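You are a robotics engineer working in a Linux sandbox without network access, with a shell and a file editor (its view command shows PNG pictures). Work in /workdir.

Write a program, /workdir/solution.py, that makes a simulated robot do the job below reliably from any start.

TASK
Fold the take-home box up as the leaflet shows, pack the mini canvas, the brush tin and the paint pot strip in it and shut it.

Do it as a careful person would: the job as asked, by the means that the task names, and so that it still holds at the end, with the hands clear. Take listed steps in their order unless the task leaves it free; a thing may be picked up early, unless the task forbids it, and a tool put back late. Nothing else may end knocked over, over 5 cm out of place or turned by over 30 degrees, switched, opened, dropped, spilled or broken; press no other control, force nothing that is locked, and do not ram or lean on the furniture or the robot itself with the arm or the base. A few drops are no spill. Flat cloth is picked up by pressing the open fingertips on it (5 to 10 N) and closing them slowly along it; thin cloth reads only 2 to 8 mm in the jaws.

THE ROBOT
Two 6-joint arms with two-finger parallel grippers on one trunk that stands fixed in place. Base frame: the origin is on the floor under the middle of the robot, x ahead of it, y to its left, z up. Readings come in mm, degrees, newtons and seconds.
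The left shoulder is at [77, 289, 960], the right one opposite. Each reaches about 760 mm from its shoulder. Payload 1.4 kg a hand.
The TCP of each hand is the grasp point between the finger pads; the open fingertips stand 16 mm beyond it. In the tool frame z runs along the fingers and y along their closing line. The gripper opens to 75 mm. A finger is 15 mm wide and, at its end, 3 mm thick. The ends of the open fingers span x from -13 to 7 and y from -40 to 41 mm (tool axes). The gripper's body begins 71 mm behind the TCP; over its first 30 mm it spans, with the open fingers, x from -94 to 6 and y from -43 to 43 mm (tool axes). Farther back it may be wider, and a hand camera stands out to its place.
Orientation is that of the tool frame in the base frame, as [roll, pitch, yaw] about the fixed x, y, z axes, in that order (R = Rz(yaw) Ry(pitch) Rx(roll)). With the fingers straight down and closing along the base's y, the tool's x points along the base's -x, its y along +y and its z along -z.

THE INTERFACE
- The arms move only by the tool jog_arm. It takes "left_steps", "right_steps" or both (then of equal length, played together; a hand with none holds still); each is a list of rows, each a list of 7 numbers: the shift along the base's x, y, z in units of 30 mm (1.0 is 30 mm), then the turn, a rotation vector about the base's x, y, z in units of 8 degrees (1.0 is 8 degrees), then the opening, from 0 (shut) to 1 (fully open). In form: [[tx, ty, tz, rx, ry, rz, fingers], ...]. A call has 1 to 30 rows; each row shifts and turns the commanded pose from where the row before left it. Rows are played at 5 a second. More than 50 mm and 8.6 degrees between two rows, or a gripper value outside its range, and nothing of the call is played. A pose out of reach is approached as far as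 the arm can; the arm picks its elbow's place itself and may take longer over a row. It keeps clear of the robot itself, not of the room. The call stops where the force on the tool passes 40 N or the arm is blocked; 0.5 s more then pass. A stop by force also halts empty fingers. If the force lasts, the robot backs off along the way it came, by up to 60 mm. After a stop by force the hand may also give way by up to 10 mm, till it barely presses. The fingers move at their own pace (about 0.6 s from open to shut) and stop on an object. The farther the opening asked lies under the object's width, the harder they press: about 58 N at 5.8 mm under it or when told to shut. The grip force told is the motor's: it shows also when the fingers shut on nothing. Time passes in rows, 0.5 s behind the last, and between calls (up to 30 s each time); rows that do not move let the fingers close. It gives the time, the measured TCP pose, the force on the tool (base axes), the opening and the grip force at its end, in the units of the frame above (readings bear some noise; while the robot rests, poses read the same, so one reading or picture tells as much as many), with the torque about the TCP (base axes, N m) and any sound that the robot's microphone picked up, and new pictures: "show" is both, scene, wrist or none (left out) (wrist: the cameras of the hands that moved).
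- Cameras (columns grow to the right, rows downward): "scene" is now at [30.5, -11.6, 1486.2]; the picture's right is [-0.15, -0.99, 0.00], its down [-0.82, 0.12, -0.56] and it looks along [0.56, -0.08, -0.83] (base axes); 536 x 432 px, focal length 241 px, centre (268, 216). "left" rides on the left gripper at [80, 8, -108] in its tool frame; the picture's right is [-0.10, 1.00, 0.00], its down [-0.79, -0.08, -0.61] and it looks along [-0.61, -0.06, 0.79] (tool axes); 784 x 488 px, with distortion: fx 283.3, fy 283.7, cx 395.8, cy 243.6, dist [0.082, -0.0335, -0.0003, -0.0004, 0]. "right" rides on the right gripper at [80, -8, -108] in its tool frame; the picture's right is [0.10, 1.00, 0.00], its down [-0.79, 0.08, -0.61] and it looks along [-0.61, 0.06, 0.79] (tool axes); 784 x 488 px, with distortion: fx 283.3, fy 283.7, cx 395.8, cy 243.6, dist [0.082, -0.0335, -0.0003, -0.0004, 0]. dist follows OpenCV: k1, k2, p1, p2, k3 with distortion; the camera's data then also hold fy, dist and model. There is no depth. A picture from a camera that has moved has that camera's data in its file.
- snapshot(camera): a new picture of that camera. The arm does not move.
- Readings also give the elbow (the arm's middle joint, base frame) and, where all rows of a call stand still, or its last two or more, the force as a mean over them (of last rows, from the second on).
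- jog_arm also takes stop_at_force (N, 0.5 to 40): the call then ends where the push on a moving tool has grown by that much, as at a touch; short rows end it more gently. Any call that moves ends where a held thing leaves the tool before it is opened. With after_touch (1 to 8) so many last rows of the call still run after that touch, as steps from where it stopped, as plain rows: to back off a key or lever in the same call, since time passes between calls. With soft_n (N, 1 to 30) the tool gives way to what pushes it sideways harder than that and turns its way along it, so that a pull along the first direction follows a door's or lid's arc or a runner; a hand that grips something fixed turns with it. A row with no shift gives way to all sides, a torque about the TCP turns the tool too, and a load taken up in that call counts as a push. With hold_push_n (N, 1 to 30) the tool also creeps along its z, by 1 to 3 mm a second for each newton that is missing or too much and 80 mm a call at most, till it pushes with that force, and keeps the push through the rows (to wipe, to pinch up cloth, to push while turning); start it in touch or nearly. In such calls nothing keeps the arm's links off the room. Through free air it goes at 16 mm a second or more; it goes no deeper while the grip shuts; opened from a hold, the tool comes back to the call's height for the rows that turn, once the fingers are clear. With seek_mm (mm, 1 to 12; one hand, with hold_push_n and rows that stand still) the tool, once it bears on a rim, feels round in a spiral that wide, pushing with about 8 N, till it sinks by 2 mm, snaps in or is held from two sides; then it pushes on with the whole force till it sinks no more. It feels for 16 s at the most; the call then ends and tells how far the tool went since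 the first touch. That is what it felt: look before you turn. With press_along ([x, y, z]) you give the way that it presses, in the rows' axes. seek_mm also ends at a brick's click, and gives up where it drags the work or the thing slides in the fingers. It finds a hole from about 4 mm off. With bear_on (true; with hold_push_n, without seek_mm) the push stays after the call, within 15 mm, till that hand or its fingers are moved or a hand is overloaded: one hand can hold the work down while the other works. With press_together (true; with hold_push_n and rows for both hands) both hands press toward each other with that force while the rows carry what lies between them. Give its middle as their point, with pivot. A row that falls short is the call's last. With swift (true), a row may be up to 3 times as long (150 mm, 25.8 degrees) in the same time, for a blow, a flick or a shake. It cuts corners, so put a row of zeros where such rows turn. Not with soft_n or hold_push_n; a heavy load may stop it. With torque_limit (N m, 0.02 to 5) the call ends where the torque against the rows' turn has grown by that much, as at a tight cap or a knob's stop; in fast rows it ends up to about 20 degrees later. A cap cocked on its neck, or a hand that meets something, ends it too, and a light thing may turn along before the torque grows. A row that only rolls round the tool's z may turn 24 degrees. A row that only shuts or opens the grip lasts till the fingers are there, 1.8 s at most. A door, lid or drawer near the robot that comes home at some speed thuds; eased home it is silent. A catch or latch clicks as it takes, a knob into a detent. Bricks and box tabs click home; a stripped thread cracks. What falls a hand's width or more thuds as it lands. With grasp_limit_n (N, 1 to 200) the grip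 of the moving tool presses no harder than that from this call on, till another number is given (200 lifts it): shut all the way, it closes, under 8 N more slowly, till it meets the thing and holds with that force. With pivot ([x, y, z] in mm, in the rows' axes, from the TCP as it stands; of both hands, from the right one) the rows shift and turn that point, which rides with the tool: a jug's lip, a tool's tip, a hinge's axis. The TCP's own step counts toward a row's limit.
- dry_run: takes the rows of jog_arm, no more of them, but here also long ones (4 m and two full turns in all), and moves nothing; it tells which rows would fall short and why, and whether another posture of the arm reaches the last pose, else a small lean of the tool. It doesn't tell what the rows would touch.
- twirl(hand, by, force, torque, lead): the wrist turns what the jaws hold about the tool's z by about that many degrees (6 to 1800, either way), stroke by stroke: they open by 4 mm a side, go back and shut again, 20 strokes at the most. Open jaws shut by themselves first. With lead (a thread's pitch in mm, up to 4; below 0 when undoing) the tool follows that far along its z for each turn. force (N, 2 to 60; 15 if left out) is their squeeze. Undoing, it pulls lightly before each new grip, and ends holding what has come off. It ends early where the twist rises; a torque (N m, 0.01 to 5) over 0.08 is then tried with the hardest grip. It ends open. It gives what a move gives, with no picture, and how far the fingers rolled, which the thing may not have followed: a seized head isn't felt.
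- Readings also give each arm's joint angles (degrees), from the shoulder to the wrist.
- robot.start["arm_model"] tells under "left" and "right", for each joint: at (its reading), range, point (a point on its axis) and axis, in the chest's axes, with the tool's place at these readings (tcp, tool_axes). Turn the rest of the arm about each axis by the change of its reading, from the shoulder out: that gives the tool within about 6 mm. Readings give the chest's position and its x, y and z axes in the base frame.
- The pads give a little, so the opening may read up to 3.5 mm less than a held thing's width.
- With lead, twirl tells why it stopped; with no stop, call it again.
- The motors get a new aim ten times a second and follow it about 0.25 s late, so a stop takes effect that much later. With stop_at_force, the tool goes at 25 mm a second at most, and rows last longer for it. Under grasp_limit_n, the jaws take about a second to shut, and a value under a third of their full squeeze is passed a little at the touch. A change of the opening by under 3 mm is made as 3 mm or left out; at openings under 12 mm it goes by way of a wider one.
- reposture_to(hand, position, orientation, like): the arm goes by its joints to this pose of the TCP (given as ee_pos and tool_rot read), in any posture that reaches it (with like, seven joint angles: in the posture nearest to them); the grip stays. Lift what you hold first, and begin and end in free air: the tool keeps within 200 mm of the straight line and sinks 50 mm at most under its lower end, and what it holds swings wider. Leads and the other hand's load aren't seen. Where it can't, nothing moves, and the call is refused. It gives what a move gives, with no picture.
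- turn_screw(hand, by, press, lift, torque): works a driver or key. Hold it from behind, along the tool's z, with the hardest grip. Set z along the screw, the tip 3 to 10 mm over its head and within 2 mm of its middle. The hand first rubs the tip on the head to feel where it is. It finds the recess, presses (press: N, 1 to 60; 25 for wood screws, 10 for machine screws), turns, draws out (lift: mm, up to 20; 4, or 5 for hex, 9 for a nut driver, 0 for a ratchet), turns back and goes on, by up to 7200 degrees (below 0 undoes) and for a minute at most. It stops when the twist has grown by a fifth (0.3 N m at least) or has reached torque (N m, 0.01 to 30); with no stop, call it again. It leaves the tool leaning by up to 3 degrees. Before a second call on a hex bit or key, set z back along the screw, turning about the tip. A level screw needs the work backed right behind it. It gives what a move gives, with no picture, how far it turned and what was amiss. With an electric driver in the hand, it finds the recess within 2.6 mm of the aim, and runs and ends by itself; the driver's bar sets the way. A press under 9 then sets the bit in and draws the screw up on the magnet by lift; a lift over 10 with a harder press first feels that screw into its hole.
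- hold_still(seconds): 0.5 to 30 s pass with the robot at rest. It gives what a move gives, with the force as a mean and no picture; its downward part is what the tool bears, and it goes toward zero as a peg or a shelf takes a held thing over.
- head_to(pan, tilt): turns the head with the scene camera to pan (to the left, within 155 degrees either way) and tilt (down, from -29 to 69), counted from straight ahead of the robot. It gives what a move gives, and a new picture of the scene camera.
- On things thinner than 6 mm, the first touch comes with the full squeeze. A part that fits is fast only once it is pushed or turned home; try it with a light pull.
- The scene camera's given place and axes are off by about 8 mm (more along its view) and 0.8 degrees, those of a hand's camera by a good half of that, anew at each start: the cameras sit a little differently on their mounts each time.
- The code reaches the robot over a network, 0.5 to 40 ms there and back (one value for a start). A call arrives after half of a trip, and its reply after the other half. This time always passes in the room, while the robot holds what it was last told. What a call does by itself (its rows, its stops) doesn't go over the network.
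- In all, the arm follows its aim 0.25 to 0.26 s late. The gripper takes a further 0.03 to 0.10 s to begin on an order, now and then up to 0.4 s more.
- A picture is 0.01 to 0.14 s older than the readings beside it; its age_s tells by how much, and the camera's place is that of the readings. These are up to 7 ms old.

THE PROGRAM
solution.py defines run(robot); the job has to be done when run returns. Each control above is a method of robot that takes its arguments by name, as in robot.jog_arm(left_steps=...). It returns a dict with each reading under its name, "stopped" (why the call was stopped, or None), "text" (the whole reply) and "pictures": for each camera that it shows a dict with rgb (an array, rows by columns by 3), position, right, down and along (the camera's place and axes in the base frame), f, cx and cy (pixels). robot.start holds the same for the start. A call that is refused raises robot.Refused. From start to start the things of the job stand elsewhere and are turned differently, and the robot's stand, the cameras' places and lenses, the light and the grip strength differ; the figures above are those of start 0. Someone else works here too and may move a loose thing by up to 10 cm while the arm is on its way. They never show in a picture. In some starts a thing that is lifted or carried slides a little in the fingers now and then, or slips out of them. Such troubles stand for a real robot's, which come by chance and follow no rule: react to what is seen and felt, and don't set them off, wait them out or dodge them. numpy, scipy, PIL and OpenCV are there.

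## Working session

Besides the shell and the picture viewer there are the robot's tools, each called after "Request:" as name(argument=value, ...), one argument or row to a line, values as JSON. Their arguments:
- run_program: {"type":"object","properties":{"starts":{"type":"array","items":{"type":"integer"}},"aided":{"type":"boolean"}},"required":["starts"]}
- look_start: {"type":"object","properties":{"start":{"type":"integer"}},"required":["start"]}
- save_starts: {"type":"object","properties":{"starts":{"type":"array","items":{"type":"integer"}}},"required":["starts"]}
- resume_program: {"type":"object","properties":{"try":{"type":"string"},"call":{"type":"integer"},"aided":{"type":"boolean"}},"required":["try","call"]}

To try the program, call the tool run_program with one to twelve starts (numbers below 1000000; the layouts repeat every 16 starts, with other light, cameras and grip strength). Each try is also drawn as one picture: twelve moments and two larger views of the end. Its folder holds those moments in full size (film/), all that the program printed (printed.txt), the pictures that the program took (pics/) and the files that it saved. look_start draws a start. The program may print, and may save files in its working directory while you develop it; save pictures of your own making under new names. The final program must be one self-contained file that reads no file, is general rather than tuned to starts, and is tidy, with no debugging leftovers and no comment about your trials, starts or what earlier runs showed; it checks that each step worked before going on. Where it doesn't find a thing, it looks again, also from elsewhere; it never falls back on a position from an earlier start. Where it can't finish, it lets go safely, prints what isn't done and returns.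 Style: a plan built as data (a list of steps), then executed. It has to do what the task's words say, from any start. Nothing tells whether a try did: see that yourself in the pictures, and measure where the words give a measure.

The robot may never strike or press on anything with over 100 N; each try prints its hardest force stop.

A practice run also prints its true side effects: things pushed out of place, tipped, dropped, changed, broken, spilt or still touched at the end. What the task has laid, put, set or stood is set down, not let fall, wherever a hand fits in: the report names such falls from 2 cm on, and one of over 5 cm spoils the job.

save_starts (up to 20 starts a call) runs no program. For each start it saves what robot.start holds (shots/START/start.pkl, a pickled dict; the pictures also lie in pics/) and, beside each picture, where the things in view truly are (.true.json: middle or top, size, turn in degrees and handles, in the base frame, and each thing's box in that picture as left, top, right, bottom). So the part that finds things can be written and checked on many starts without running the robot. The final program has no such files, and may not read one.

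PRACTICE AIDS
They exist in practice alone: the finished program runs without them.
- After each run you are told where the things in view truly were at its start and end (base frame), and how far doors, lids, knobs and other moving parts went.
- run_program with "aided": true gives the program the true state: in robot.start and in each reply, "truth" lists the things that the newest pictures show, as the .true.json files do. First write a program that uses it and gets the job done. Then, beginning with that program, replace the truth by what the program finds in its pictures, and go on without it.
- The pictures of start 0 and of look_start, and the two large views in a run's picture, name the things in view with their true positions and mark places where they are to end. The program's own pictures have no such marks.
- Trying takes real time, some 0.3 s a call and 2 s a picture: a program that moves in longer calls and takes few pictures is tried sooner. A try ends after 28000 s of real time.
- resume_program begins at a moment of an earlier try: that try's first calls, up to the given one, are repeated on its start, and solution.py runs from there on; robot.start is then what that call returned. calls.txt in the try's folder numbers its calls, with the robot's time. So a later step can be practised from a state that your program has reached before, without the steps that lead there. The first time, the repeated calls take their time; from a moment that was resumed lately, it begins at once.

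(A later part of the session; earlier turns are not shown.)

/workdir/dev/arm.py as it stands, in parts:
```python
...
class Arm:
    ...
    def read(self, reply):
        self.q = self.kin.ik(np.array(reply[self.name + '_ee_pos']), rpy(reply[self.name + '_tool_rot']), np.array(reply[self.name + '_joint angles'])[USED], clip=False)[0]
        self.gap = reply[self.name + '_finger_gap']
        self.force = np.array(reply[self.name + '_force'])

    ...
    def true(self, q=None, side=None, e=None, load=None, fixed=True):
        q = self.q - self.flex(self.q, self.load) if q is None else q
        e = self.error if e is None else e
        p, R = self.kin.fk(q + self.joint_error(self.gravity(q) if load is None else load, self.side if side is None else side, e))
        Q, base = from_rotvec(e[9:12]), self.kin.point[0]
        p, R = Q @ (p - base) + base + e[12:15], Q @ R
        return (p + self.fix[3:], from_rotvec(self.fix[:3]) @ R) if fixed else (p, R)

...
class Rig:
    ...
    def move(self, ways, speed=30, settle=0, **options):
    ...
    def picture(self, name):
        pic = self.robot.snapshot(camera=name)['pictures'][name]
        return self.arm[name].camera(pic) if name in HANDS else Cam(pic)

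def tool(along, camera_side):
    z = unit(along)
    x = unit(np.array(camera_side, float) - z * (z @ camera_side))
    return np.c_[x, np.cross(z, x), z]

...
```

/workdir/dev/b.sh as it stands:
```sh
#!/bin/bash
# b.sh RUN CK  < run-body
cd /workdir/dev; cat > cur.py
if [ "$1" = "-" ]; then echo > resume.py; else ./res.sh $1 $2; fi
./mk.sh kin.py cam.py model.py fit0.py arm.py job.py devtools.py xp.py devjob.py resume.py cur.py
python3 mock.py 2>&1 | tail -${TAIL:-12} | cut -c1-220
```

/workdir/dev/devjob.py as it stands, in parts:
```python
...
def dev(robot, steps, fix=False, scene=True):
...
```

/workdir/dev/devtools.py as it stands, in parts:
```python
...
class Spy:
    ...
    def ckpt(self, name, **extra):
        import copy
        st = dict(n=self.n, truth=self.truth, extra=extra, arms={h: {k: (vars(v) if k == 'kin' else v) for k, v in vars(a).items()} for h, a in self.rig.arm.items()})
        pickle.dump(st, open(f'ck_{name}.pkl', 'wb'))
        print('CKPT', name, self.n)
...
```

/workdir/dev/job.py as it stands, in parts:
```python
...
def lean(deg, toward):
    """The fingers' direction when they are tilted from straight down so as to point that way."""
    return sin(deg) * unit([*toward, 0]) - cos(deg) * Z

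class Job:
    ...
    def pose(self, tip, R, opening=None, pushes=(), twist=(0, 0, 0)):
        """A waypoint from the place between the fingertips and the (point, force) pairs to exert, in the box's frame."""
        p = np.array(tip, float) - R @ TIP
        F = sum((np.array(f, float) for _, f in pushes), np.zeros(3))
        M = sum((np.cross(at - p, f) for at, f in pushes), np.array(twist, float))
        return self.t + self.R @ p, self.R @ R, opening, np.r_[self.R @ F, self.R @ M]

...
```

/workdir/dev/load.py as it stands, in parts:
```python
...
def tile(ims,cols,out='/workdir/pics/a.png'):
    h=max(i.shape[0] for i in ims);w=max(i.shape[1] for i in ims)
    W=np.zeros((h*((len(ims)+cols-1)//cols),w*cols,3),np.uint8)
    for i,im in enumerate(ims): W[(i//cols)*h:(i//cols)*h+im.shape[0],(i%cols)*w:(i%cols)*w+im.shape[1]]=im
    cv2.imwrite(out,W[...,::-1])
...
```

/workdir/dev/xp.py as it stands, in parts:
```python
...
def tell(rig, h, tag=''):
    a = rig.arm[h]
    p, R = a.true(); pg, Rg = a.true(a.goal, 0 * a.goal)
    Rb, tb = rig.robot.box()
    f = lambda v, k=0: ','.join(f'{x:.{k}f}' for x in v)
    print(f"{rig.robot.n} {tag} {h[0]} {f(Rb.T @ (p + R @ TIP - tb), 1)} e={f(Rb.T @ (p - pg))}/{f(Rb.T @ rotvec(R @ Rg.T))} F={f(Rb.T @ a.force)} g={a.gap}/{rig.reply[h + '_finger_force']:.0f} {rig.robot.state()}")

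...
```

```bash
cd /workdir/dev; cat devjob.py devtools.py xp.py e4.py mock.py load.py lg.py res.sh mk.sh cur.py fit0.py cam.py kin.py
```

```text
def _look(self):
    spy = self.rig.robot
    T = spy.truth
    b = T['take-home box']
    P, Q = [(0, 0)], [b['centre'][:2]]
    for k, p in (('right side', (86.4, 0)), ('left side', (-86.4, 0)), ('front wall', (0, -91.6)), ('back wall', (0, 91.6))):
        if k in T and T[k]['n'] == b['n']:
            P.append(p); Q.append(T[k]['pivot'][:2])
    P, Q = np.array(P, float), np.array(Q, float)
    yaw = b['yaw']
    if len(P) >= 4:
        p, q = P - P.mean(0), Q - Q.mean(0)
        yaw = np.degrees(np.arctan2((p[:, 0] * q[:, 1] - p[:, 1] * q[:, 0]).sum(), (p * q).sum()))
    self.R = rot(Z, yaw)
    self.t = np.r_[Q.mean(0) - self.R[:2, :2] @ P.mean(0), TABLE]
    self.angle.update(spy.angles())
def _tell(self, h, tag=''):
    tell(self.rig, h, tag)
Job.look, Job.tell = _look, _tell

def dev(robot, steps, fix=False, scene=True):
    spy, rig = begin(robot)
    job = Job(rig)
    vars(job).update(getattr(spy, 'extra', {}).get('job', {}) if 'RESUME' in globals() else {})
    try:
        if fix: fix_mount(rig)
        if scene: rig.picture('scene')
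        job.look()
        for step in steps:
            if step[0] == 'ck':
                spy.ckpt(step[1], job={k: v for k, v in vars(job).items() if k != 'rig'})
            elif callable(step[0]):
                step[0](job, *step[1:])
            else:
                getattr(job, step[0])(*step[1:])
            if 'AFTER' in globals(): AFTER(step)
        print(spy.state(True))
    finally:
        spy.save()

def verbose(job, v):
    global VERBOSE; VERBOSE = v
import pickle, os
np.set_printoptions(suppress=True, precision=1, linewidth=200)
class Spy:
    """dev only: logs every call."""
    def __init__(self, robot):
        self.robot, self.start, self.Refused = robot, robot.start, robot.Refused
        self.log, self.n, self.truth, self.rig = [], 0, {}, None
        self.see(robot.start)
    def see(self, r):
        for t in r.get('truth', []) or []:
            self.truth[t['name'].replace('take-home box ', '')] = dict(t, n=self.n)
    def __getattr__(self, name):
        f = getattr(self.robot, name)
        def call(**kw):
            r = f(**kw)
            self.n += 1
            self.see(r)
            extra = [l for l in r['text'].split('\n') if not l.startswith(('time_s', 'left_', 'right_', 'chest', 'head', 'left joints', 'right joints', 'truth', 'taken', 'stop'))]
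            if r['stopped'] or extra: print('   !', self.n, (r['stopped'] or '')[:90], extra)
            d = {k: v for k, v in r.items() if k != 'text'}
            d.update(n=self.n, call=name, kw=kw)
            if self.rig is not None:
                d['arms'] = {h: dict(goal=a.goal.copy(), side=a.side.copy(), q_cmd=a.q_cmd.copy(), error=a.error.copy(), fix=a.fix.copy(), mount_t=a.mount_t.copy(), q=a.q.copy(), gap=a.gap) for h, a in self.rig.arm.items()}
            self.log.append(d)
            return r
        return call
    def ckpt(self, name, **extra):
        import copy
        st = dict(n=self.n, truth=self.truth, extra=extra, arms={h: {k: (vars(v) if k == 'kin' else v) for k, v in vars(a).items()} for h, a in self.rig.arm.items()})
        pickle.dump(st, open(f'ck_{name}.pkl', 'wb'))
        print('CKPT', name, self.n)
    def save(self):
        pickle.dump(self.log, open('log.pkl', 'wb'))
    def angles(self):
        names = {'right side': 'sideN', 'left side': 'sideF', 'right front ear': 'fearN', 'left front ear': 'fearF', 'right back ear': 'bearN', 'left back ear': 'bearF', 'front wall': 'front', 'wall top': 'top', 'inner wall': 'inner', 'back wall': 'back', 'lid': 'lid', 'lid flap': 'flap', 'right lid wing': 'wingN', 'left lid wing': 'wingF'}
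        return {v: self.truth[k]['now'] for k, v in names.items() if k in self.truth}
    def state(self, full=False):
        b = self.truth['take-home box']
        a = self.angles()
        a['box'] = np.array([*b['centre'], b['yaw'], b['tilt']], float)
        old = {} if full else self.__dict__.setdefault('told', {})
        new = {k: v for k, v in a.items() if np.abs(v - old.get(k, 0)).max() > 1.2}
        old.update(new)
        return ' '.join(f"{k}={','.join(f'{x:.0f}' for x in np.atleast_1d(v))}" for k, v in new.items())
    def box(self):
        b = self.truth['take-home box']
        return rot(Z, b['yaw']), np.array([b['centre'][0], b['centre'][1], TABLE])

def begin(robot):
    spy = Spy(robot)
    if 'RESUME' in globals():
        import base64, zlib
        st = pickle.loads(zlib.decompress(base64.b64decode(RESUME)))
        rig = Rig.__new__(Rig); rig.robot, rig.reply, rig.arm = spy, robot.start, {}
        for h, v in st['arms'].items():
            a = Arm.__new__(Arm); vars(a).update(v)
            k = Kin.__new__(Kin); vars(k).update(v['kin']); a.kin = k
            rig.arm[h] = a
        spy.n = st['n']; spy.truth = {**st['truth'], **spy.truth}; spy.extra = st['extra']
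    else:
        rig = Rig(spy)
    spy.rig = rig
    return spy, rig
def pit(a, az=0, roll=0):
    return rot(Z, az) @ rot(Y, -a) @ DOWN @ rot(Z, roll)

def tell(rig, h, tag=''):
    a = rig.arm[h]
    p, R = a.true(); pg, Rg = a.true(a.goal, 0 * a.goal)
    Rb, tb = rig.robot.box()
    f = lambda v, k=0: ','.join(f'{x:.{k}f}' for x in v)
    print(f"{rig.robot.n} {tag} {h[0]} {f(Rb.T @ (p + R @ TIP - tb), 1)} e={f(Rb.T @ (p - pg))}/{f(Rb.T @ rotvec(R @ Rg.T))} F={f(Rb.T @ a.force)} g={a.gap}/{rig.reply[h + '_finger_force']:.0f} {rig.robot.state()}")

def register(arm, pic, Rb, tb, first=False):
    cam = arm.camera(pic)
    p, R = arm.true()
    R0, t0, best = cam.R, cam.t, None
    for w in ([[0, 0, 0]] + ([[0, 0, 4], [0, 0, -4], [3, 0, 0], [-3, 0, 0]] if first else [])):
        Q = from_rotvec(w); cam.R, cam.t = Q @ R0, p + Q @ (t0 - p)
        x, r, good, C, m, n = fit_cam(cam, Rb, tb, p, reaches=(40, 30, 20, 12, 8, 5, 3, 3) if first else (16, 10, 6, 3, 3))
        sc = (np.abs(r) < .8).sum()
        if best is None or sc > best[0]: best = (sc, cam.R, cam.t, C, x, good.sum())
    sc, cam.R, cam.t, C, x, n = best
    if sc < 60: print('  reg', arm.name, x, sc, n)
    arm.learn(cam, C)

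def calibrate(rig, Rb, tb):
    B = lambda x, y, z: tb + Rb @ [x, y, z]
    for h in ('right', 'left'):
        arm = rig.arm[h]
        s = 1 if h == 'left' else -1
        az = lambda p: np.degrees(np.arctan2(p[1] - 300 * s, p[0] - 60))
        views = [((20, 100, 100), 10, 0), ((60, 0, 80), 25, 70), ((20, 30, 80), 15, -70), ((80, 60, 90), -10, 0)] if h == 'right' else [((20, 0, 100), 20, 30), ((20, -60, 80), 25, 90), ((60, -60, 80), 15, -30), ((80, -30, 90), 0, 30)]
        shots = []
        for i, (at, tilt, roll) in enumerate(views):
            p = B(*at)
            rig.go(h, p, pit(tilt, az(p), roll * (1 if h == 'right' else -1)), settle=1)
            shots.append((arm.q.copy(), arm.side.copy(), rig.robot.snapshot(camera=h)['pictures'][h]))
        cam = arm.camera(shots[-1][2]); cam.rgb = np.max([s[2]['rgb'] for s in shots], 0)
        arm.mount_t = find_tips(cam, *arm.true(), arm.gap); print(h, arm.mount_t)
        for i, (arm.q, arm.side, pic) in enumerate(shots):
            register(arm, pic, Rb, tb, i == 0)
        rig.go(h, [280, 300 * s, 900], pit(10))

class Hands:
    def __init__(self, rig, Rb, tb):
        self.rig, self.Rb, self.tb = rig, Rb, tb
    def P(self, tip, R, g=None, pushes=(), twist=(0, 0, 0)):
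        """pushes: (point, force) pairs in box axes"""
        p = np.array(tip, float) - R @ TIP
        F = sum((np.array(f, float) for at, f in pushes), np.zeros(3))
        M = sum((np.cross(at - p, f) for at, f in pushes), np.array(twist, float))
        return (self.tb + self.Rb @ p, self.Rb @ R, g, np.r_[self.Rb @ F, self.Rb @ M])
    def go(self, h, way, tag=None, **kw):
        self.rig.move({h: [self.P(*w) for w in way]}, **kw)
        if tag is not None:
            tell(self.rig, h, tag)
    def look(self, cam='scene'):
        self.rig.picture(cam); print('      ', self.rig.robot.state())

def fix_mount(rig):
    for a in rig.arm.values():
        a.mount_t = a.mount_t + [0, 0, -2.8]; a.refit(); a.refit()
def run(robot):
    spy, rig = begin(robot)
    try:
        Rb, tb = spy.box()
        rig.move({h: [(np.array([280., 300 * s, 900]), pit(10))] for h, s in (('left', 1), ('right', -1))})
        calibrate(rig, Rb, tb)
        spy.ckpt('cal')
        H = Hands(rig, Rb, tb)
        RL = tool(lean(35, (-0.3, 1)), [1, -0.3, 0])
        RL = tool(lean(30, (-0.3, 1)), [0.3, -1, 0])
        H.go('left', [((-20, -70, 60), RL, 75), ((-20, -70, 15), RL)], 'above', settle=1)
        for z in (2, -12):
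            H.go('left', [((-20, -70, z), RL)], 'press', speed=8)
        H.look('left')
        RR = tool(lean(20, (-1, -0.5)), [0, 1, 0])
        H.go('right', [((152, 40, 60), RR, 0), ((152, 40, 12), RR)], 'above', settle=1)
        H.go('right', [((152, 40, -4), RR)], 'table', speed=8, show='wrist')
        spy.ckpt('ready')
        H.go('right', [((130, 40, -4), RR)], 'edge', speed=8, show='wrist')
        arc = lambda a, r: (86.4 + r * np.cos(np.radians(a)), 40, 1.4 + r * np.sin(np.radians(a)))
        H.go('right', [(arc(a, 43), RR) for a in (5, 15)], 'arc15', speed=6, show='wrist')
        H.go('right', [(arc(a, 43), RR) for a in (25, 35, 45)], 'arc45', speed=6, show='wrist')
        H.go('right', [(arc(a, 43), RR) for a in (60, 75, 88)], 'arc90', speed=6, show='both')
        H.go('right', [((150, 40, 70), RR)], 'off', speed=10, show='both')
    finally:
        spy.save()
import os,pickle,sys,time,numpy as np
os.makedirs('/tmp/mock',exist_ok=True); os.chdir('/tmp/mock')
G={'__name__':'x'}; exec(compile(open('/workdir/solution.py').read(),'solution.py','exec'),G)
st=pickle.load(open('/workdir/shots/3/start.pkl','rb'))
T=[0.0]
class Fake:
    start=st; Refused=Exception
    def __getattr__(self,n):
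        def f(**k):
            rows=len(k.get('left_steps') or k.get('right_steps') or [])
            T[0]+=0.2*rows+0.5+k.get('seconds',0)
            return dict({a:b for a,b in st.items() if a!='truth'},stopped=None,text='time_s')
        return f
def take(self,reply):
    self.reply=reply
    for a in self.arm.values(): a.q=a.goal+a.flex(a.goal,a.load); a.gap=max(a.opening,2.5)
G['Arm'].felt=lambda *a: np.zeros(6); G['Rig'].take=take; G['Rig'].settle=lambda *a,**k: False
look=G['Job'].look; first=[1]
def lk(self,*a,**k):
    if first: look(self); first.clear()
G['Job'].look=lk; G['Job'].tell=lambda *a,**k: None
G['Spy'].ckpt=lambda *a,**k: None; G['Spy'].save=lambda s: None; G['Spy'].state=lambda *s: ''
G['MOCK']=True
BOX={'body':([-94,-43,-150],[6,43,-71]),'cam':([58,-30,-130],[102,30,-88]),'wrist':([-84,-40,-270],[-4,40,-150]),'fing':([-64,-23,-71],[7,23,-45])}
JOB=[]; WORST={}
init=G['Job'].__init__
def ini(self,*a): init(self,*a); JOB.append(self)
G['Job'].__init__=ini
def pts(lo,hi,n=5): return np.stack(np.meshgrid(*[np.linspace(a,b,n) for a,b in zip(lo,hi)]),-1).reshape(-1,3)
def dist(P,lo,hi): return np.linalg.norm(np.maximum(0,np.maximum(lo-P,P-hi)),axis=1).min()
def note(k,d):
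    if d<WORST.get(k,1e9): WORST[k]=d
play=G['Rig'].play
def pl(self,paths,**k):
    j=JOB[0]; O={}
    for name,(R,t) in G['frames'](j.angle).items():
        poly=np.array(G['PANELS'][name][3],float)
        P=np.concatenate([np.linspace(a,b,12) for a,b in zip(poly,np.roll(poly,-1,0))])
        O[name]=(np.c_[P,np.full(len(P),1.4)]@R.T+t)@j.R.T+j.t
    for i in range(0,max(len(p) for p in paths.values()),2):
        S={}
        for h,a in self.arm.items():
            q,g=(paths[h][min(i,len(paths[h])-1)][:2]) if h in paths else (a.goal,a.opening)
            S[h]=(*a.true(q,0*q),g)
        for h in paths:
            p,R,g=S[h]; po,Ro,_=S['left' if h=='right' else 'right']
            for part,(lo,hi) in BOX.items():
                lo,hi=np.array(lo,float),np.array(hi,float)
                if part=='fing': lo[1]-=g/2; hi[1]+=g/2
                W=pts(lo,hi)@R.T+p
                note((h[0],part,'table'),W[:,2].min()-730)
                for name,P in O.items(): note((h[0],part,name),dist((P-p)@R,lo,hi))
                for o,(l2,h2) in BOX.items(): note((h[0],part,'other-'+o),dist((W-po)@Ro,np.array(l2),np.array(h2))-35)
    return play(self,paths,**k)
G['Rig'].play=pl
def report(step):
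    w=sorted((d,k) for k,d in WORST.items() if d<12)[:4]; WORST.clear()
    if w: print('  near:',step[:3],[(' '.join(k),round(d)) for d,k in w])
G['AFTER']=report
t=time.time(); G['run'](Fake()); print(f'mock ok: sim {T[0]:.0f}s cpu {time.time()-t:.1f}s')
import os,glob,pickle,sys
D=os.path.dirname(os.path.abspath('/workdir/dev/x'))
for f in ('kin','cam','model','fit0','arm'): exec(open(f'{D}/{f}.py').read())
np.set_printoptions(suppress=True,precision=2,linewidth=200)
def rundir(n): return glob.glob(f'/workdir/runs/{n:03d}_*')[0]
def log(n): return pickle.load(open(rundir(n)+'/log.pkl','rb'))
def tile(ims,cols,out='/workdir/pics/a.png'):
    h=max(i.shape[0] for i in ims);w=max(i.shape[1] for i in ims)
    W=np.zeros((h*((len(ims)+cols-1)//cols),w*cols,3),np.uint8)
    for i,im in enumerate(ims): W[(i//cols)*h:(i//cols)*h+im.shape[0],(i%cols)*w:(i%cols)*w+im.shape[1]]=im
    cv2.imwrite(out,W[...,::-1])
def arms(run,name):
    st=pickle.load(open(rundir(run)+f'/ck_{name}.pkl','rb')); out={}
    for h,v in st['arms'].items():
        a=Arm.__new__(Arm); vars(a).update(v); k=Kin.__new__(Kin); vars(k).update(v['kin']); a.kin=k; out[h]=a
    return out
NAMES={'right side': 'sideN', 'left side': 'sideF', 'right front ear': 'fearN', 'left front ear': 'fearF', 'right back ear': 'bearN', 'left back ear': 'bearF', 'front wall': 'front', 'wall top': 'top', 'inner wall': 'inner', 'back wall': 'back', 'lid': 'lid', 'lid flap': 'flap', 'right lid wing': 'wingN', 'left lid wing': 'wingF'}
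def replay(run,A):
    T={}
    for d in log(run):
        for t in d.get('truth') or []: T[t['name'].replace('take-home box ','')]=t
        for h,a in A.items():
            vars(a).update({k:v for k,v in d['arms'][h].items()})
            if h+'_ee_pos' in d: a.read(d)
        b=T.get('take-home box')
        yield d,(rot(Z,b['yaw']),np.array([*b['centre'][:2],TABLE])) if b else None,{v:T[k]['now'] for k,v in NAMES.items() if k in T}
exec(open('/workdir/dev/load.py').read())
run,a,b,h=int(sys.argv[1]),int(sys.argv[2]),int(sys.argv[3]),sys.argv[4]
keys=sys.argv[5:]
A=arms(28,'e')
for d,B,ang in replay(run,A):
    if a<=d['n']<=b and B:
        arm=A[h]; p,R=arm.true(); pg,Rg=arm.true(arm.goal,0*arm.goal)
        f=lambda v:','.join(f'{x:.0f}' for x in v)
        print(d['n'],d['call'][:4],f(B[0].T@(p+R@TIP-B[1])),'e',f(B[0].T@(p-pg)),'z',f(100*B[0].T@R[:,2]),'F',f(B[0].T@arm.force),' '.join(f'{k}={ang[k]:.0f}' for k in keys))
#!/bin/bash
# res.sh RUN NAME : writes resume.py
cd /workdir/dev; python3 - "$@" <<'P'
import sys,glob,base64,zlib,pickle
d=glob.glob(f'/workdir/runs/{int(sys.argv[1]):03d}_*')[0]
b=open(f'{d}/ck_{sys.argv[2]}.pkl','rb').read()
open('resume.py','w').write('RESUME = "%s"\n'%base64.b64encode(zlib.compress(b)).decode())
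print(d.split('/')[-1],'call',pickle.loads(b)['n'])
P
#!/bin/bash
cd /workdir/dev; cat "$@" > ../solution.py; python3 -m py_compile ../solution.py
def test(job):
    rig=job.rig; h='left'; arm=rig.arm[h]
    def show(tag):
        rig.picture(h); job.tell(h,tag)
    for k in range(4):
        rig.robot.hold_still(seconds=1); show('wait')
    rig.robot.hold_still(seconds=10); show('wait')
    rig.move({h:[job.fork(np.array([18,-95,50.]),0,14)]},speed=8); show('unload')
    rig.move({h:[job.fork(np.array([18,-96,25.]),0,16)]},speed=6); show('low')
    rig.robot.ckpt('low', job={k: v for k, v in vars(job).items() if k != 'rig'})
    rig.move({h:[job.pose([18,-88,25.],tool(-Z,X),0)]*6}); show('squeeze')
    rig.robot.hold_still(seconds=5); show('wait')
    tip=np.array([18,-88,25.])
    for F in (10,20,28):
        rig.move({h:[job.pose(tip,tool(-Z,X),0,[(tip,-F*Z)])]*5}); show(f'F{F}')
    rig.move({h:[job.pose(tip,tool(-Z,X),0)]*3+[job.pose(tip,tool(-Z,X),40)]*5}); show('open')
STEPS=[(test,)]
def run(robot): dev(robot, STEPS)
from scipy.ndimage import map_coordinates

def inside(poly, pts):
    poly = np.asarray(poly, float)
    a, b = poly, np.roll(poly, -1, 0)
    x, y = pts[:, :1], pts[:, 1:2]
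    with np.errstate(divide='ignore', invalid='ignore'):
        hit = ((a[:, 1] > y) != (b[:, 1] > y)) & (x < a[:, 0] + (y - a[:, 1]) * (b[:, 0] - a[:, 0]) / (b[:, 1] - a[:, 1]))
    return hit.sum(1) % 2 == 1

def flat_edges(step=4.0):
    P, N, S = [], [], []
    for name, (_, _, _, poly) in PANELS.items():
        poly = np.array(poly, float)
        for i, (a, b) in enumerate(zip(poly, np.roll(poly, -1, 0))):
            L = np.linalg.norm(b - a)
            if L < 8: continue
            n = np.array([b[1] - a[1], a[0] - b[0]]) / L
            k = max(1, int((L - 4) / step))
            for s in (np.arange(k) + .5) / k:
                P.append(a + (b - a) * (2 + s * (L - 4)) / L); N.append(n); S.append((name, i))
    P, N = np.array(P), np.array(N)
    free = np.ones(len(P), bool)
    for name, (_, _, _, poly) in PANELS.items():
        for d in (1.0, 4.0):
            free &= ~inside(poly, P + d * N)
    return np.c_[P[free], np.full(free.sum(), CARD)], np.c_[N[free], np.zeros(free.sum())], [s for s, f in zip(S, free) if f]

FLAT_P, FLAT_N, FLAT_S = flat_edges()

def cardness(rgb):
    im = cv2.GaussianBlur(rgb.astype(np.float32), (0, 0), 0.8)
    return im

def match(cam, img, P, N, reach):
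    uv = cam.project(P)
    T = np.cross(N, Z)
    t = cam.project(P + T) - uv
    n = np.stack([t[:, 1], -t[:, 0]], 1); n /= np.linalg.norm(n, axis=1, keepdims=True) + 1e-9
    n *= np.sign(np.sum(n * (cam.project(P + N) - uv), 1))[:, None]
    s = np.arange(-reach - 3, reach + 3.1, 0.5)
    pts = uv[:, None] + n[:, None] * s[None, :, None]
    prof = cv2.remap(img, pts[..., 0].astype(np.float32), pts[..., 1].astype(np.float32), cv2.INTER_LINEAR)
    g = prof[..., 1]
    step = g[:, :-4] - g[:, 4:]
    step = step[:, 4:-4]
    inn, out = prof[:, :-12], prof[:, 12:]
    warm = lambda c: (c[..., 0] - c[..., 2]) / (c[..., 0] + 10)
    ok = (warm(inn) > 0.12) & (warm(out) > 0.12) & (inn[..., 1] > 1.2 * out[..., 1]) & (inn[..., 1] > 0.78 * inn[..., 0])
    sc = np.where(ok, step / (inn[..., 1] + 30), 0)
    i = np.clip(sc.argmax(1), 1, sc.shape[1] - 2); r = np.arange(len(i))
    a, b, c = step[r, i - 1], step[r, i], step[r, i + 1]
    sub = np.clip(0.5 * (a - c) / np.minimum(a - 2 * b + c, -1e-6), -1, 1)
    d = s[6:-6][i] + 0.5 * sub
    H, W = g.shape[0], 0
    good = (sc[r, i] > 0.08) & (uv[:, 0] > 6) & (uv[:, 1] > 6) & (uv[:, 0] < img.shape[1] - 6) & (uv[:, 1] < img.shape[0] - 6) & ((P - cam.t) @ cam.R[:, 2] > 20)
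    m = uv + n * d[:, None]
    if getattr(cam, 'mask', None) is not None:
        for w in (uv, m):
            good &= map_coordinates(cam.mask, w.T[::-1], order=0, cval=1) == 0
    return m, n, good

def fit_cam(cam, Rb, tb, centre=None, reaches=(40, 30, 20, 12, 8, 5, 3, 3), sig=(5, 10)):
    img = cardness(cam.rgb)
    P, N = FLAT_P @ Rb.T + tb, FLAT_N @ Rb.T
    R0, t0 = cam.R.copy(), cam.t.copy()
    c = t0 if centre is None else centre
    def setx(x):
        Q = from_rotvec(x[:3]); cam.R = Q @ R0; cam.t = c + Q @ (t0 - c) + x[3:]
    x = np.zeros(6)
    prior = np.diag([1 / sig[0]] * 3 + [1 / sig[1]] * 3)
    for reach in reaches:
        setx(x)
        m, n, good = match(cam, img, P, N, reach)
        m, n, Pg = m[good], n[good], P[good]
        for it in range(4):
            def res(x):
                setx(x); return np.sum((cam.project(Pg) - m) * n, 1)
            r = res(x)
            J = np.stack([(res(x + 0.01 * e) - r) / 0.01 for e in np.eye(6)], 1)
            s = max(0.5, reach / (2 + 2 * it))
            w = 1 / (1 + (r / s) ** 2) / s ** 2 * 0.2
            H = J.T @ (J * w[:, None]) + prior ** 2
            x = x - np.linalg.solve(H, J.T @ (w * r) + prior ** 2 @ x)
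    r = res(x)
    return x, r, good, np.linalg.inv(H), m, n

def draw(cam, Rb, tb, angles={}, im=None, col=(255, 0, 0), sc=1):
    im = cam.rgb.copy() if im is None else im
    for name, (R, t) in frames(angles).items():
        poly = np.array(PANELS[name][3], float)
        pts = np.concatenate([np.linspace(a, b, 8) for a, b in zip(poly, np.roll(poly, -1, 0))])
        P = (np.c_[pts, np.full(len(pts), CARD)] @ R.T + t) @ Rb.T + tb
        uv = (cam.project(P) + .5) * sc - .5
        ok = ((P - cam.t) @ cam.R[:, 2] > 10) & (np.abs(uv).max(1) < 3000)
        for i in range(len(uv) - 1):
            if ok[i] and ok[i + 1]:
                cv2.line(im, tuple(np.round(uv[i] * 16).astype(int)), tuple(np.round(uv[i + 1] * 16).astype(int)), col, 1, cv2.LINE_AA, 4)
    return im
import cv2

class Cam:
    def __init__(self, pic):
        self.rgb = np.asarray(pic['rgb'])
        self.t = np.array(pic['position'], float)
        u, _, v = np.linalg.svd(np.array([pic['right'], pic['down'], pic['along']], float).T)
        self.R = u @ v
        self.f = np.array([pic['f'], pic.get('fy', pic['f'])], float)
        self.c = np.array([pic['cx'], pic['cy']], float)
        self.k = np.array(pic.get('dist', np.zeros(5)), float)

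    def lens(self, p):
        x, y = p[..., 0] / p[..., 2], p[..., 1] / p[..., 2]
        r2 = x * x + y * y
        s = np.minimum(r2, 2.6)
        g = 1 + s * (self.k[0] + s * (self.k[1] + s * self.k[4]))
        u = x * g + 2 * self.k[2] * x * y + self.k[3] * (r2 + 2 * x * x)
        v = y * g + self.k[2] * (r2 + 2 * y * y) + 2 * self.k[3] * x * y
        return np.stack([u, v], -1) * self.f + self.c

    def project(self, P):
        p = (np.asarray(P, float) - self.t) @ self.R
        p[..., 2] = np.maximum(p[..., 2], 1.0)
        return self.lens(p)

    def ray(self, uv):
        uv = np.asarray(uv, float)
        p = np.concatenate([(uv - self.c) / self.f, np.ones(uv.shape[:-1] + (1,))], -1)
        for _ in range(15):
            p[..., :2] += (uv - self.lens(p)) / self.f
        return p @ self.R.T

    def on_plane(self, uv, z):
        d = self.ray(uv)
        return self.t + d * ((z - self.t[2]) / d[..., 2:3])

    def warp(self, P, img=None):
        uv = self.project(P).astype(np.float32)
        return cv2.remap(self.rgb if img is None else img, uv[..., 0], uv[..., 1], cv2.INTER_LINEAR)
import numpy as np
from scipy.spatial.transform import Rotation as Rot

def unit(v):
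    v = np.asarray(v, float)
    return v / np.linalg.norm(v)

def rot(axis, deg):
    x, y, z = unit(axis)
    a = np.radians(deg)
    K = np.array([[0, -z, y], [z, 0, -x], [-y, x, 0]])
    return np.eye(3) + np.sin(a) * K + (1 - np.cos(a)) * K @ K

def rpy(r):
    return Rot.from_euler('xyz', r, degrees=True).as_matrix()

def rotvec(R):
    return Rot.from_matrix(R).as_rotvec(degrees=True)

def from_rotvec(w):
    return Rot.from_rotvec(w, degrees=True).as_matrix()

DOWN = np.diag([-1.0, 1.0, -1.0])
X, Y, Z = np.eye(3)
USED = [0, 1, 3, 4, 5, 6]

class Kin:
    def __init__(self, start, hand):
        m = start['arm_model'][hand]
        chest = np.array(start['chest position'], float)
        self.at = np.array(m['at'])[USED]
        self.range = np.array(m['range'])[USED]
        self.point = np.array(m['point'])[USED] + chest
        self.axis = np.array([unit(m['axis'][i]) for i in USED])
        self.tcp = np.array(m['tcp']) + chest
        u, _, v = np.linalg.svd(np.array(m['tool_axes']).T)
        self.axes = u @ v

    def chain(self, q):
        R, t = np.eye(3), np.zeros(3)
        points, axes = [], []
        for p, a, d in zip(self.point, self.axis, q - self.at):
            points.append(R @ p + t)
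            axes.append(R @ a)
            Q = rot(a, d)
            t = R @ (p - Q @ p) + t
            R = R @ Q
        return R @ self.tcp + t, R @ self.axes, np.array(points), np.array(axes)

    def fk(self, q):
        return self.chain(np.asarray(q, float))[:2]

    def jac(self, q):
        p, R, pts, axs = self.chain(np.asarray(q, float))
        return np.vstack([np.cross(axs, p - pts).T * np.pi / 180, axs.T])

    def ik(self, p, R, q0=None, clip=True):
        q = np.array(self.at if q0 is None else q0, float)
        W = np.array([1, 1, 1, 3, 3, 3.0])
        for _ in range(60):
            p1, R1, pts, axs = self.chain(q)
            e = np.r_[p - p1, rotvec(R @ R1.T)] * W
            if np.linalg.norm(e) < 0.02:
                break
            J = np.vstack([np.cross(axs, p1 - pts).T * np.pi / 180, axs.T]) * W[:, None]
            d = np.linalg.solve(J.T @ J + 0.01 * np.eye(6), J.T @ e)
            q = q + d * min(1, 20 / np.abs(d).max())
            if clip:
                q = np.clip(q, self.range[:, 0], self.range[:, 1])
        return q, np.linalg.norm(e)
```

```bash
cd /workdir; ls runs | tail -5; ls runs/046_start3 runs/046_start3/film; tail -40 runs/046_start3/printed.txt | cut -c1-250; cat shots/3/*scene*.true.json | head -c 3500; ls shots/3 shots/3/pics
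```

```text
042_start3
043_start3
044_start3
045_start3
046_start3
runs/046_start3:
calls.txt
ck_low.pkl
film
film.png
log.pkl
pics
printed.txt
solution.py

runs/046_start3/film:
00_618s.png
01_618s.png
02_618s.png
03_618s.png
04_618s.png
05_618s.png
06_651s.png
07_651s.png
08_651s.png
09_651s.png
10_655s.png
11_655s.png
295 wait l 18.3,-83.2,51.7 e=0,6,33/2,-1,-0 F=0,-2,26 g=14.1/11 sideN=84 sideF=84 fearN=100 fearF=100 bearN=86 bearF=81 front=91 top=6 inner=102 box=390,-157,731,-175,0
297 wait l 18.3,-83.2,51.7 e=0,6,33/2,-1,-0 F=0,-2,26 g=14.1/11 inner=103
299 wait l 18.3,-83.2,51.7 e=0,6,33/2,-1,-0 F=0,-2,26 g=14.1/11 fearN=99 inner=104
301 wait l 18.3,-83.2,51.7 e=0,6,33/2,-1,-0 F=0,-2,26 g=14.1/11 fearF=98 inner=106
303 wait l 18.3,-83.2,51.7 e=0,6,33/2,-1,-0 F=0,-2,26 g=14.1/11 sideN=88 sideF=88 fearN=90 fearF=90 top=55 inner=121
305 unload l 10.7,-88.1,28.9 e=-7,1,-21/-1,2,1 F=-1,1,-8 g=12.4/9 top=48 inner=123
307 low l 10.0,-85.5,26.2 e=-7,3,1/-0,2,0 F=1,-1,4 g=15.6/2 top=45 inner=121
CKPT low 307
309 squeeze l 10.7,-88.2,25.3 e=-7,0,0/-1,2,0 F=-0,-2,2 g=8.3/35 top=58
311 wait l 10.7,-88.2,25.3 e=-7,0,0/-1,2,0 F=-0,-2,2 g=8.3/35 
313 F10 l 10.4,-88.3,24.8 e=-7,0,-0/-1,2,0 F=1,-0,13 g=8.3/35 
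315 F20 l 11.5,-88.9,23.1 e=-6,-0,-2/-1,2,0 F=-1,1,23 g=8.3/35 top=59
317 F28 l 11.5,-88.8,22.9 e=-6,-0,-2/-1,2,0 F=-1,3,27 g=8.3/35 
319 open l 9.7,-85.8,24.9 e=-8,3,-0/-0,2,0 F=0,-1,2 g=40.4/0 front=88 top=45 inner=103
sideN=88 sideF=88 fearN=89 fearF=89 bearN=86 bearF=81 front=88 top=45 inner=103 box=390,-157,731,-175,0
shots/3:
pics
start.pkl

shots/3/pics:
000_left.json
000_left.png
000_left.true.json
000_right.json
000_right.png
000_right.true.json
000_scene.json
000_scene.png
000_scene.true.jsoncat: 'shots/3/*scene*.true.json': No such file or directory
```

```bash
cd /workdir; python3 -c "
import json
for t in json.load(open('shots/3/pics/000_scene.true.json')): print(json.dumps(t)[:420])
" 2>&1 | head -30; ls runs/046_start3/pics | tail -12; ls pics
```

```text
"time_s"
"things"
366_left.json
366_left.png
368_left.json
368_left.png
370_left.json
370_left.png
372_left.json
372_left.png
375_left.json
375_left.png
377_left.json
377_left.png
a.png
b.png
scenes0.png
scenes1.png
```

```bash
cd /workdir; python3 -c "
import json
for t in json.load(open('shots/3/pics/000_scene.true.json'))['things']: print(json.dumps(t)[:520])
" 2>&1 | head -30; python3 - <<'E'
exec(open('/workdir/dev/load.py').read())
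ims=[cv2.imread(f'/workdir/runs/046_start3/pics/{n}_left.png')[...,::-1] for n in (368,377)]
tile(ims,2)
E
```

```text
{"name": "take-home box", "centre": [417.0, -124.0, 731.0], "size": [173.0, 183.0, 3.0], "yaw": 177.0, "tilt": 0, "foot_top_z": [730.0, 733.0], "box": [298, 187, 358, 242]}
{"name": "mini canvas", "centre": [399.0, 162.0, 738.0], "size": [70.0, 50.0, 16.0], "yaw": -160.0, "tilt": 0, "foot_top_z": [730.0, 746.0], "box": [234, 195, 252, 218]}
{"name": "take-home box inside", "top": [417.0, -126.0, 733.0], "size": [146.0, 146.0], "yaw": 177.0}
{"name": "brush tin", "centre": [417.0, 246.0, 738.0], "size": [100.0, 36.0, 16.0], "yaw": 3.0, "tilt": 0, "foot_top_z": [730.0, 746.0], "box": [212, 185, 227, 213]}
{"name": "paint pot strip", "centre": [281.0, 88.0, 739.0], "size": [112.0, 26.0, 18.0], "yaw": -134.0, "tilt": 0, "foot_top_z": [730.0, 748.0], "box": [246, 226, 273, 257]}
{"name": "take-home box inner wall", "centre": [427.0, 54.0, 731.0], "handles": [[428.0, 72.0, 731.0]], "moves": "turns", "axis": [1.0, -0.05, 0.0], "pivot": [425.0, 27.0, 731.0], "now": -0.0, "shut_open": [90.0, 0.0], "box": [264, 183, 288, 227]}
{"name": "take-home box right side", "centre": [304.0, -118.0, 731.0], "moves": "turns", "axis": [0.05, 1.0, 0.0], "pivot": [331.0, -119.0, 731.0], "now": 0.0, "shut_open": [90.0, 0.0], "box": [296, 232, 354, 258]}
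{"name": "take-home box wall top", "centre": [425.0, 24.0, 731.0], "moves": "turns", "axis": [1.0, -0.05, 0.0], "pivot": [425.0, 21.0, 731.0], "now": -0.0, "shut_open": [90.0, 0.0], "box": [279, 185, 289, 228]}
{"name": "take-home box right front ear", "centre": [311.0, 0.0, 731.0], "handles": [[316.0, 22.0, 731.0]], "moves": "turns", "axis": [1.0, -0.05, 0.0], "pivot": [308.0, -30.0, 731.0], "now": -0.0, "shut_open": [90.0, 0.0], "box": [278, 229, 298, 246]}
{"name": "take-home box front wall", "centre": [423.0, -6.0, 731.0], "moves": "turns", "axis": [1.0, -0.05, 0.0], "pivot": [422.0, -32.0, 731.0], "now": -0.0, "shut_open": [90.0, 0.0], "box": [281, 184, 305, 232]}
{"name": "take-home box right back ear", "centre": [298.0, -235.0, 731.0], "handles": [[301.0, -258.0, 731.0]], "moves": "turns", "axis": [-1.0, 0.05, 0.0], "pivot": [299.0, -206.0, 731.0], "now": 0.0, "shut_open": [90.0, 0.0], "box": [354, 242, 374, 260]}
{"name": "take-home box back wall", "centre": [411.0, -242.0, 731.0], "moves": "turns", "axis": [-1.0, 0.05, 0.0], "pivot": [412.0, -215.0, 731.0], "now": -0.0, "shut_open": [90.0, 0.0], "box": [355, 195, 373, 245]}
{"name": "take-home box left front ear", "centre": [536.0, -12.0, 731.0], "handles": [[527.0, 11.0, 731.0]], "moves": "turns", "axis": [1.0, -0.05, 0.0], "pivot": [535.0, -42.0, 731.0], "now": -0.0, "shut_open": [90.0, 0.0], "box": [289, 173, 307, 186]}
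{"name": "take-home box left side", "centre": [530.0, -130.0, 731.0], "moves": "turns", "axis": [-0.05, -1.0, 0.0], "pivot": [504.0, -128.0, 731.0], "now": 0.0, "shut_open": [90.0, 0.0], "box": [305, 174, 357, 195]}
{"name": "box leaflet", "centre": [657.0, 44.0, 863.0], "size": [420.0, 193.0, 265.0], "yaw": -90.0, "tilt": 0, "foot_top_z": [730.0, 995.0], "box": [229, 72, 354, 178]}
{"name": "take-home box right lid wing", "centre": [302.0, -353.0, 731.0], "handles": [[285.0, -364.0, 731.0]], "moves": "turns", "axis": [0.05, 1.0, 0.0], "pivot": [323.0, -350.0, 731.0], "now": 0.0, "shut_open": [90.0, 0.0], "box": [374, 244, 428, 266]}
```

View /workdir/pics/a.png

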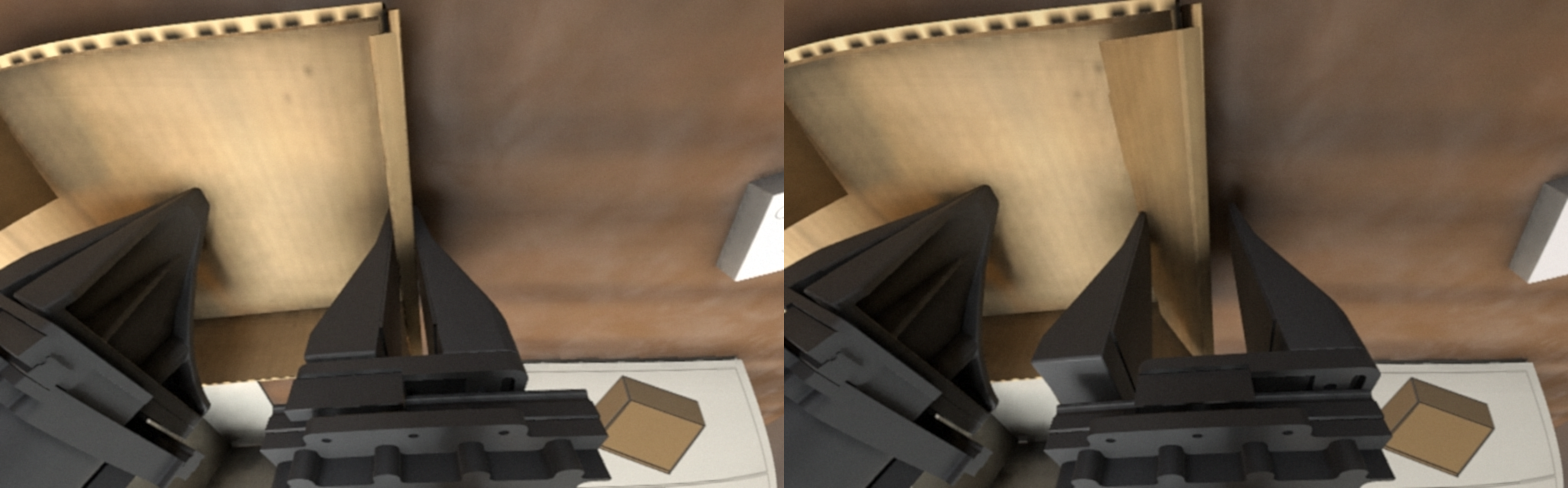

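```bash
cd /workdir/dev; TAIL=30 ./b.sh 46 low <<'E'
def test(job):
    rig=job.rig; h='left'
    def show(tag,hh='left'):
        rig.picture(h); job.tell(hh,tag)
    job.angle.update(front=90,top=50,inner=120)
    R0=tool(lean(22,(0,-1)),X); R=tool(lean(50,(0,-1)),X)
    rig.move({'right':[job.pose([18,20,4],R0),job.pose([18,10,20],R0),job.pose([22,-55,20],R)]},speed=10,settle=1); show('near','right')
    tip=np.array([22,-83,18.])
    rig.move({'right':[job.pose(tip,R),job.pose(tip,R,None,[(tip,[0,-6,0])])]},speed=6,settle=1); show('push','right')
    V=tool(-Z,X)
    rig.move({h:[job.pose([18,-92,26.],V,24),job.pose([18,-92,70.],V,24),job.pose([18,-87,70.],V,0)]},speed=8,settle=2); show('up'); job.tell('right')
    rig.robot.ckpt('up', job={k: v for k, v in vars(job).items() if k != 'rig'})
    tip=np.array([18,-87,59.])
    for F in (0,8,16,24,30,35):
        rig.move({h:[job.pose(tip,V,0,[(tip,-F*Z)])]*5},speed=5); show(f'F{F}')
    rig.robot.hold_still(seconds=5); show('wait')
STEPS=[(test,)]
def run(robot): dev(robot, STEPS)
E
```

```text
046_start3 call 307
  near: (<function test at 0x7ff072fdf100>,) [('r body other-body', -30), ('l body other-body', -27), ('l fing other-body', -22), ('l fing other-fing', -22)]

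mock ok: sim 31s cpu 0.2s
```

Request:
resume_program(
  try="046_start3",
  call=307,
  aided=true,
)

```text
start 3: the program ran to its end; ended at 666 s after 24 calls; force stops 0; side effects: kit box front is still touched; kit box inner is still touched; picture: runs/047_start3/film.png
truly, at the start (base frame, mm): take-home box middle [417.0, -124.0, 731.0], turned 177.0 degrees; mini canvas middle [399.0, 162.0, 738.0], turned -160.0 degrees; take-home box inside top [417.0, -126.0, 733.0], turned 177.0 degrees; brush tin middle [417.0, 246.0, 738.0], turned 3.0 degrees; paint pot strip middle [281.0, 88.0, 739.0], turned -134.0 degrees; take-home box inner wall middle [427.0, 54.0, 731.0], turned to -0.0 degrees (shut 90.0, open 0.0); take-home box right side middle [304.0, -118.0, 731.0], turned to 0.0 degrees (shut 90.0, open 0.0); take-home box wall top middle [425.0, 24.0, 731.0], turned to -0.0 degrees (shut 90.0, open 0.0); take-home box right front ear middle [311.0, 0.0, 731.0], turned to -0.0 degrees (shut 90.0, open 0.0); take-home box front wall middle [423.0, -6.0, 731.0], turned to -0.0 degrees (shut 90.0, open 0.0); take-home box right back ear middle [298.0, -235.0, 731.0], turned to 0.0 degrees (shut 90.0, open 0.0); take-home box back wall middle [411.0, -242.0, 731.0], turned to -0.0 degrees (shut 90.0, open 0.0); take-home box left front ear middle [536.0, -12.0, 731.0], turned to -0.0 degrees (shut 90.0, open 0.0); take-home box left side middle [530.0, -130.0, 731.0], turned to 0.0 degrees (shut 90.0, open 0.0); box leaflet middle [657.0, 44.0, 863.0], turned -90.0 degrees; take-home box right lid wing middle [302.0, -353.0, 731.0], turned to 0.0 degrees (shut 90.0, open 0.0)
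truly, at the end (base frame, mm): take-home box middle [386.0, -153.0, 731.0], turned -175.0 degrees; mini canvas middle [399.0, 162.0, 738.0], turned -160.0 degrees; take-home box inside top [386.0, -155.0, 733.0], turned -175.0 degrees; brush tin middle [417.0, 246.0, 738.0], turned 3.0 degrees; paint pot strip middle [263.0, 157.0, 739.0], turned -130.0 degrees; take-home box wall top middle [378.0, -65.0, 786.0], turned to 58.1 degrees (shut 90.0, open 0.0); take-home box inner wall middle [378.0, -68.0, 762.0], turned to 121.3 degrees (shut 90.0, open 0.0); take-home box front wall middle [377.0, -62.0, 758.0], turned to 90.5 degrees (shut 90.0, open 0.0); take-home box right front ear middle [320.0, -71.0, 759.0], turned to 90.0 degrees (shut 90.0, open 0.0); take-home box right side middle [299.0, -161.0, 758.0], turned to 87.8 degrees (shut 90.0, open 0.0); take-home box left side middle [473.0, -145.0, 758.0], turned to 87.8 degrees (shut 90.0, open 0.0); take-home box right back ear middle [337.0, -249.0, 759.0], turned to 85.5 degrees (shut 90.0, open 0.0); take-home box left back ear middle [453.0, -240.0, 759.0], turned to 81.2 degrees (shut 90.0, open 0.0); take-home box back wall middle [397.0, -271.0, 731.0], turned to 0.0 degrees (shut 90.0, open 0.0); box leaflet middle [657.0, 44.0, 863.0], turned -90.0 degrees; take-home box lid middle [408.0, -383.0, 732.0], turned to -0.0 degrees (shut 90.0, open 0.0)
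truly, parts that move: take-home box inner wall turns from 90 (shut) to 0 (open) degrees: -0 at the start, -0 to 124.4 on the way, 121.3 at the end; take-home box right side turns from 90 (shut) to 0 (open) degrees: 0 at the start, 0 to 87.8 on the way, 87.8 at the end; take-home box wall top turns from 90 (shut) to 0 (open) degrees: -0 at the start, -0 to 58.1 on the way, 58.1 at the end; take-home box right front ear turns from 90 (shut) to 0 (open) degrees: -0 at the start, -0 to 100.6 on the way, 90 at the end; take-home box front wall turns from 90 (shut) to 0 (open) degrees: -0 at the start, -0 to 91.3 on the way, 90.5 at the end; take-home box right back ear turns from 90 (shut) to 0 (open) degrees: 0 at the start, 0 to 85.6 on the way, 85.5 at the end; take-home box back wall turns from 90 (shut) to 0 (open) degrees: -0 at the start, -0.4 to 0.9 on the way, 0 at the end; take-home box left front ear turns from 90 (shut) to 0 (open) degrees: -0 at the start, -0 to 100.3 on the way, 90 at the end
310 near r 21.7,-54.8,19.5 e=-0,1,-0/0,-0,-0 F=-0,1,1 g=0.0/35 sideN=87 sideF=87 fearN=90 fearF=90 bearN=86 bearF=81 front=90 top=45 inner=121 box=390,-157,731,-175,0
313 push r 22.3,-79.5,21.6 e=1,-6,3/-1,0,1 F=-0,3,1 g=0.0/34 top=47 box=388,-147,731,-175,0
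317 up l 14.2,-83.2,66.2 e=-3,-6,-4/-2,1,0 F=-4,2,-0 g=8.2/50 top=51 inner=124 box=389,-146,750,-175,3
317  r 27.4,-82.7,27.4 e=5,-10,9/-4,-0,1 F=1,1,-0 g=0.0/35 
CKPT up 317
319 F0 l 14.4,-83.9,61.4 e=-2,-4,2/-2,1,0 F=-1,-2,3 g=8.1/50 top=53 box=388,-149,747,-175,2
321 F8 l 14.4,-85.6,43.5 e=0,-2,-15/-2,-0,0 F=-1,-2,6 g=8.0/50 top=56 box=386,-153,731,-175,0
323 F16 l 14.5,-85.9,42.8 e=0,-2,-16/-2,-0,0 F=-0,-2,14 g=8.0/50 inner=122
   ! 324  ['left hand out of reach, approached as far as the arm can: row 2 (row 2: the arm would meet the other arm; short by 10.0 mm and 1.0 degrees)']
325 F24 l 16.5,-85.1,42.1 e=0,2,5/1,-0,0 F=-2,-1,19 g=8.0/50 top=57
   ! 326  ['left hand out of reach, approached as far as the arm can: row 1 (row 1: the arm would meet the other arm; short by 39.0 mm and 4.0 degrees)']
327 F30 l 16.5,-85.1,42.2 e=0,2,5/1,-0,0 F=-2,-0,20 g=8.0/50 
   ! 328  ['left hand out of reach, approached as far as the arm can: row 1 (row 1: the arm would meet the other arm; short by 39.0 mm and 4.0 degrees)']
329 F35 l 16.5,-85.1,42.2 e=0,2,5/1,-0,0 F=-1,-1,20 g=8.0/50 
331 wait l 16.5,-85.1,42.2 e=0,2,5/1,-0,0 F=-1,-1,20 g=8.0/50 
sideN=88 sideF=88 fearN=90 fearF=90 bearN=86 bearF=81 front=90 top=58 inner=121 box=386,-153,731,-175,0
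```

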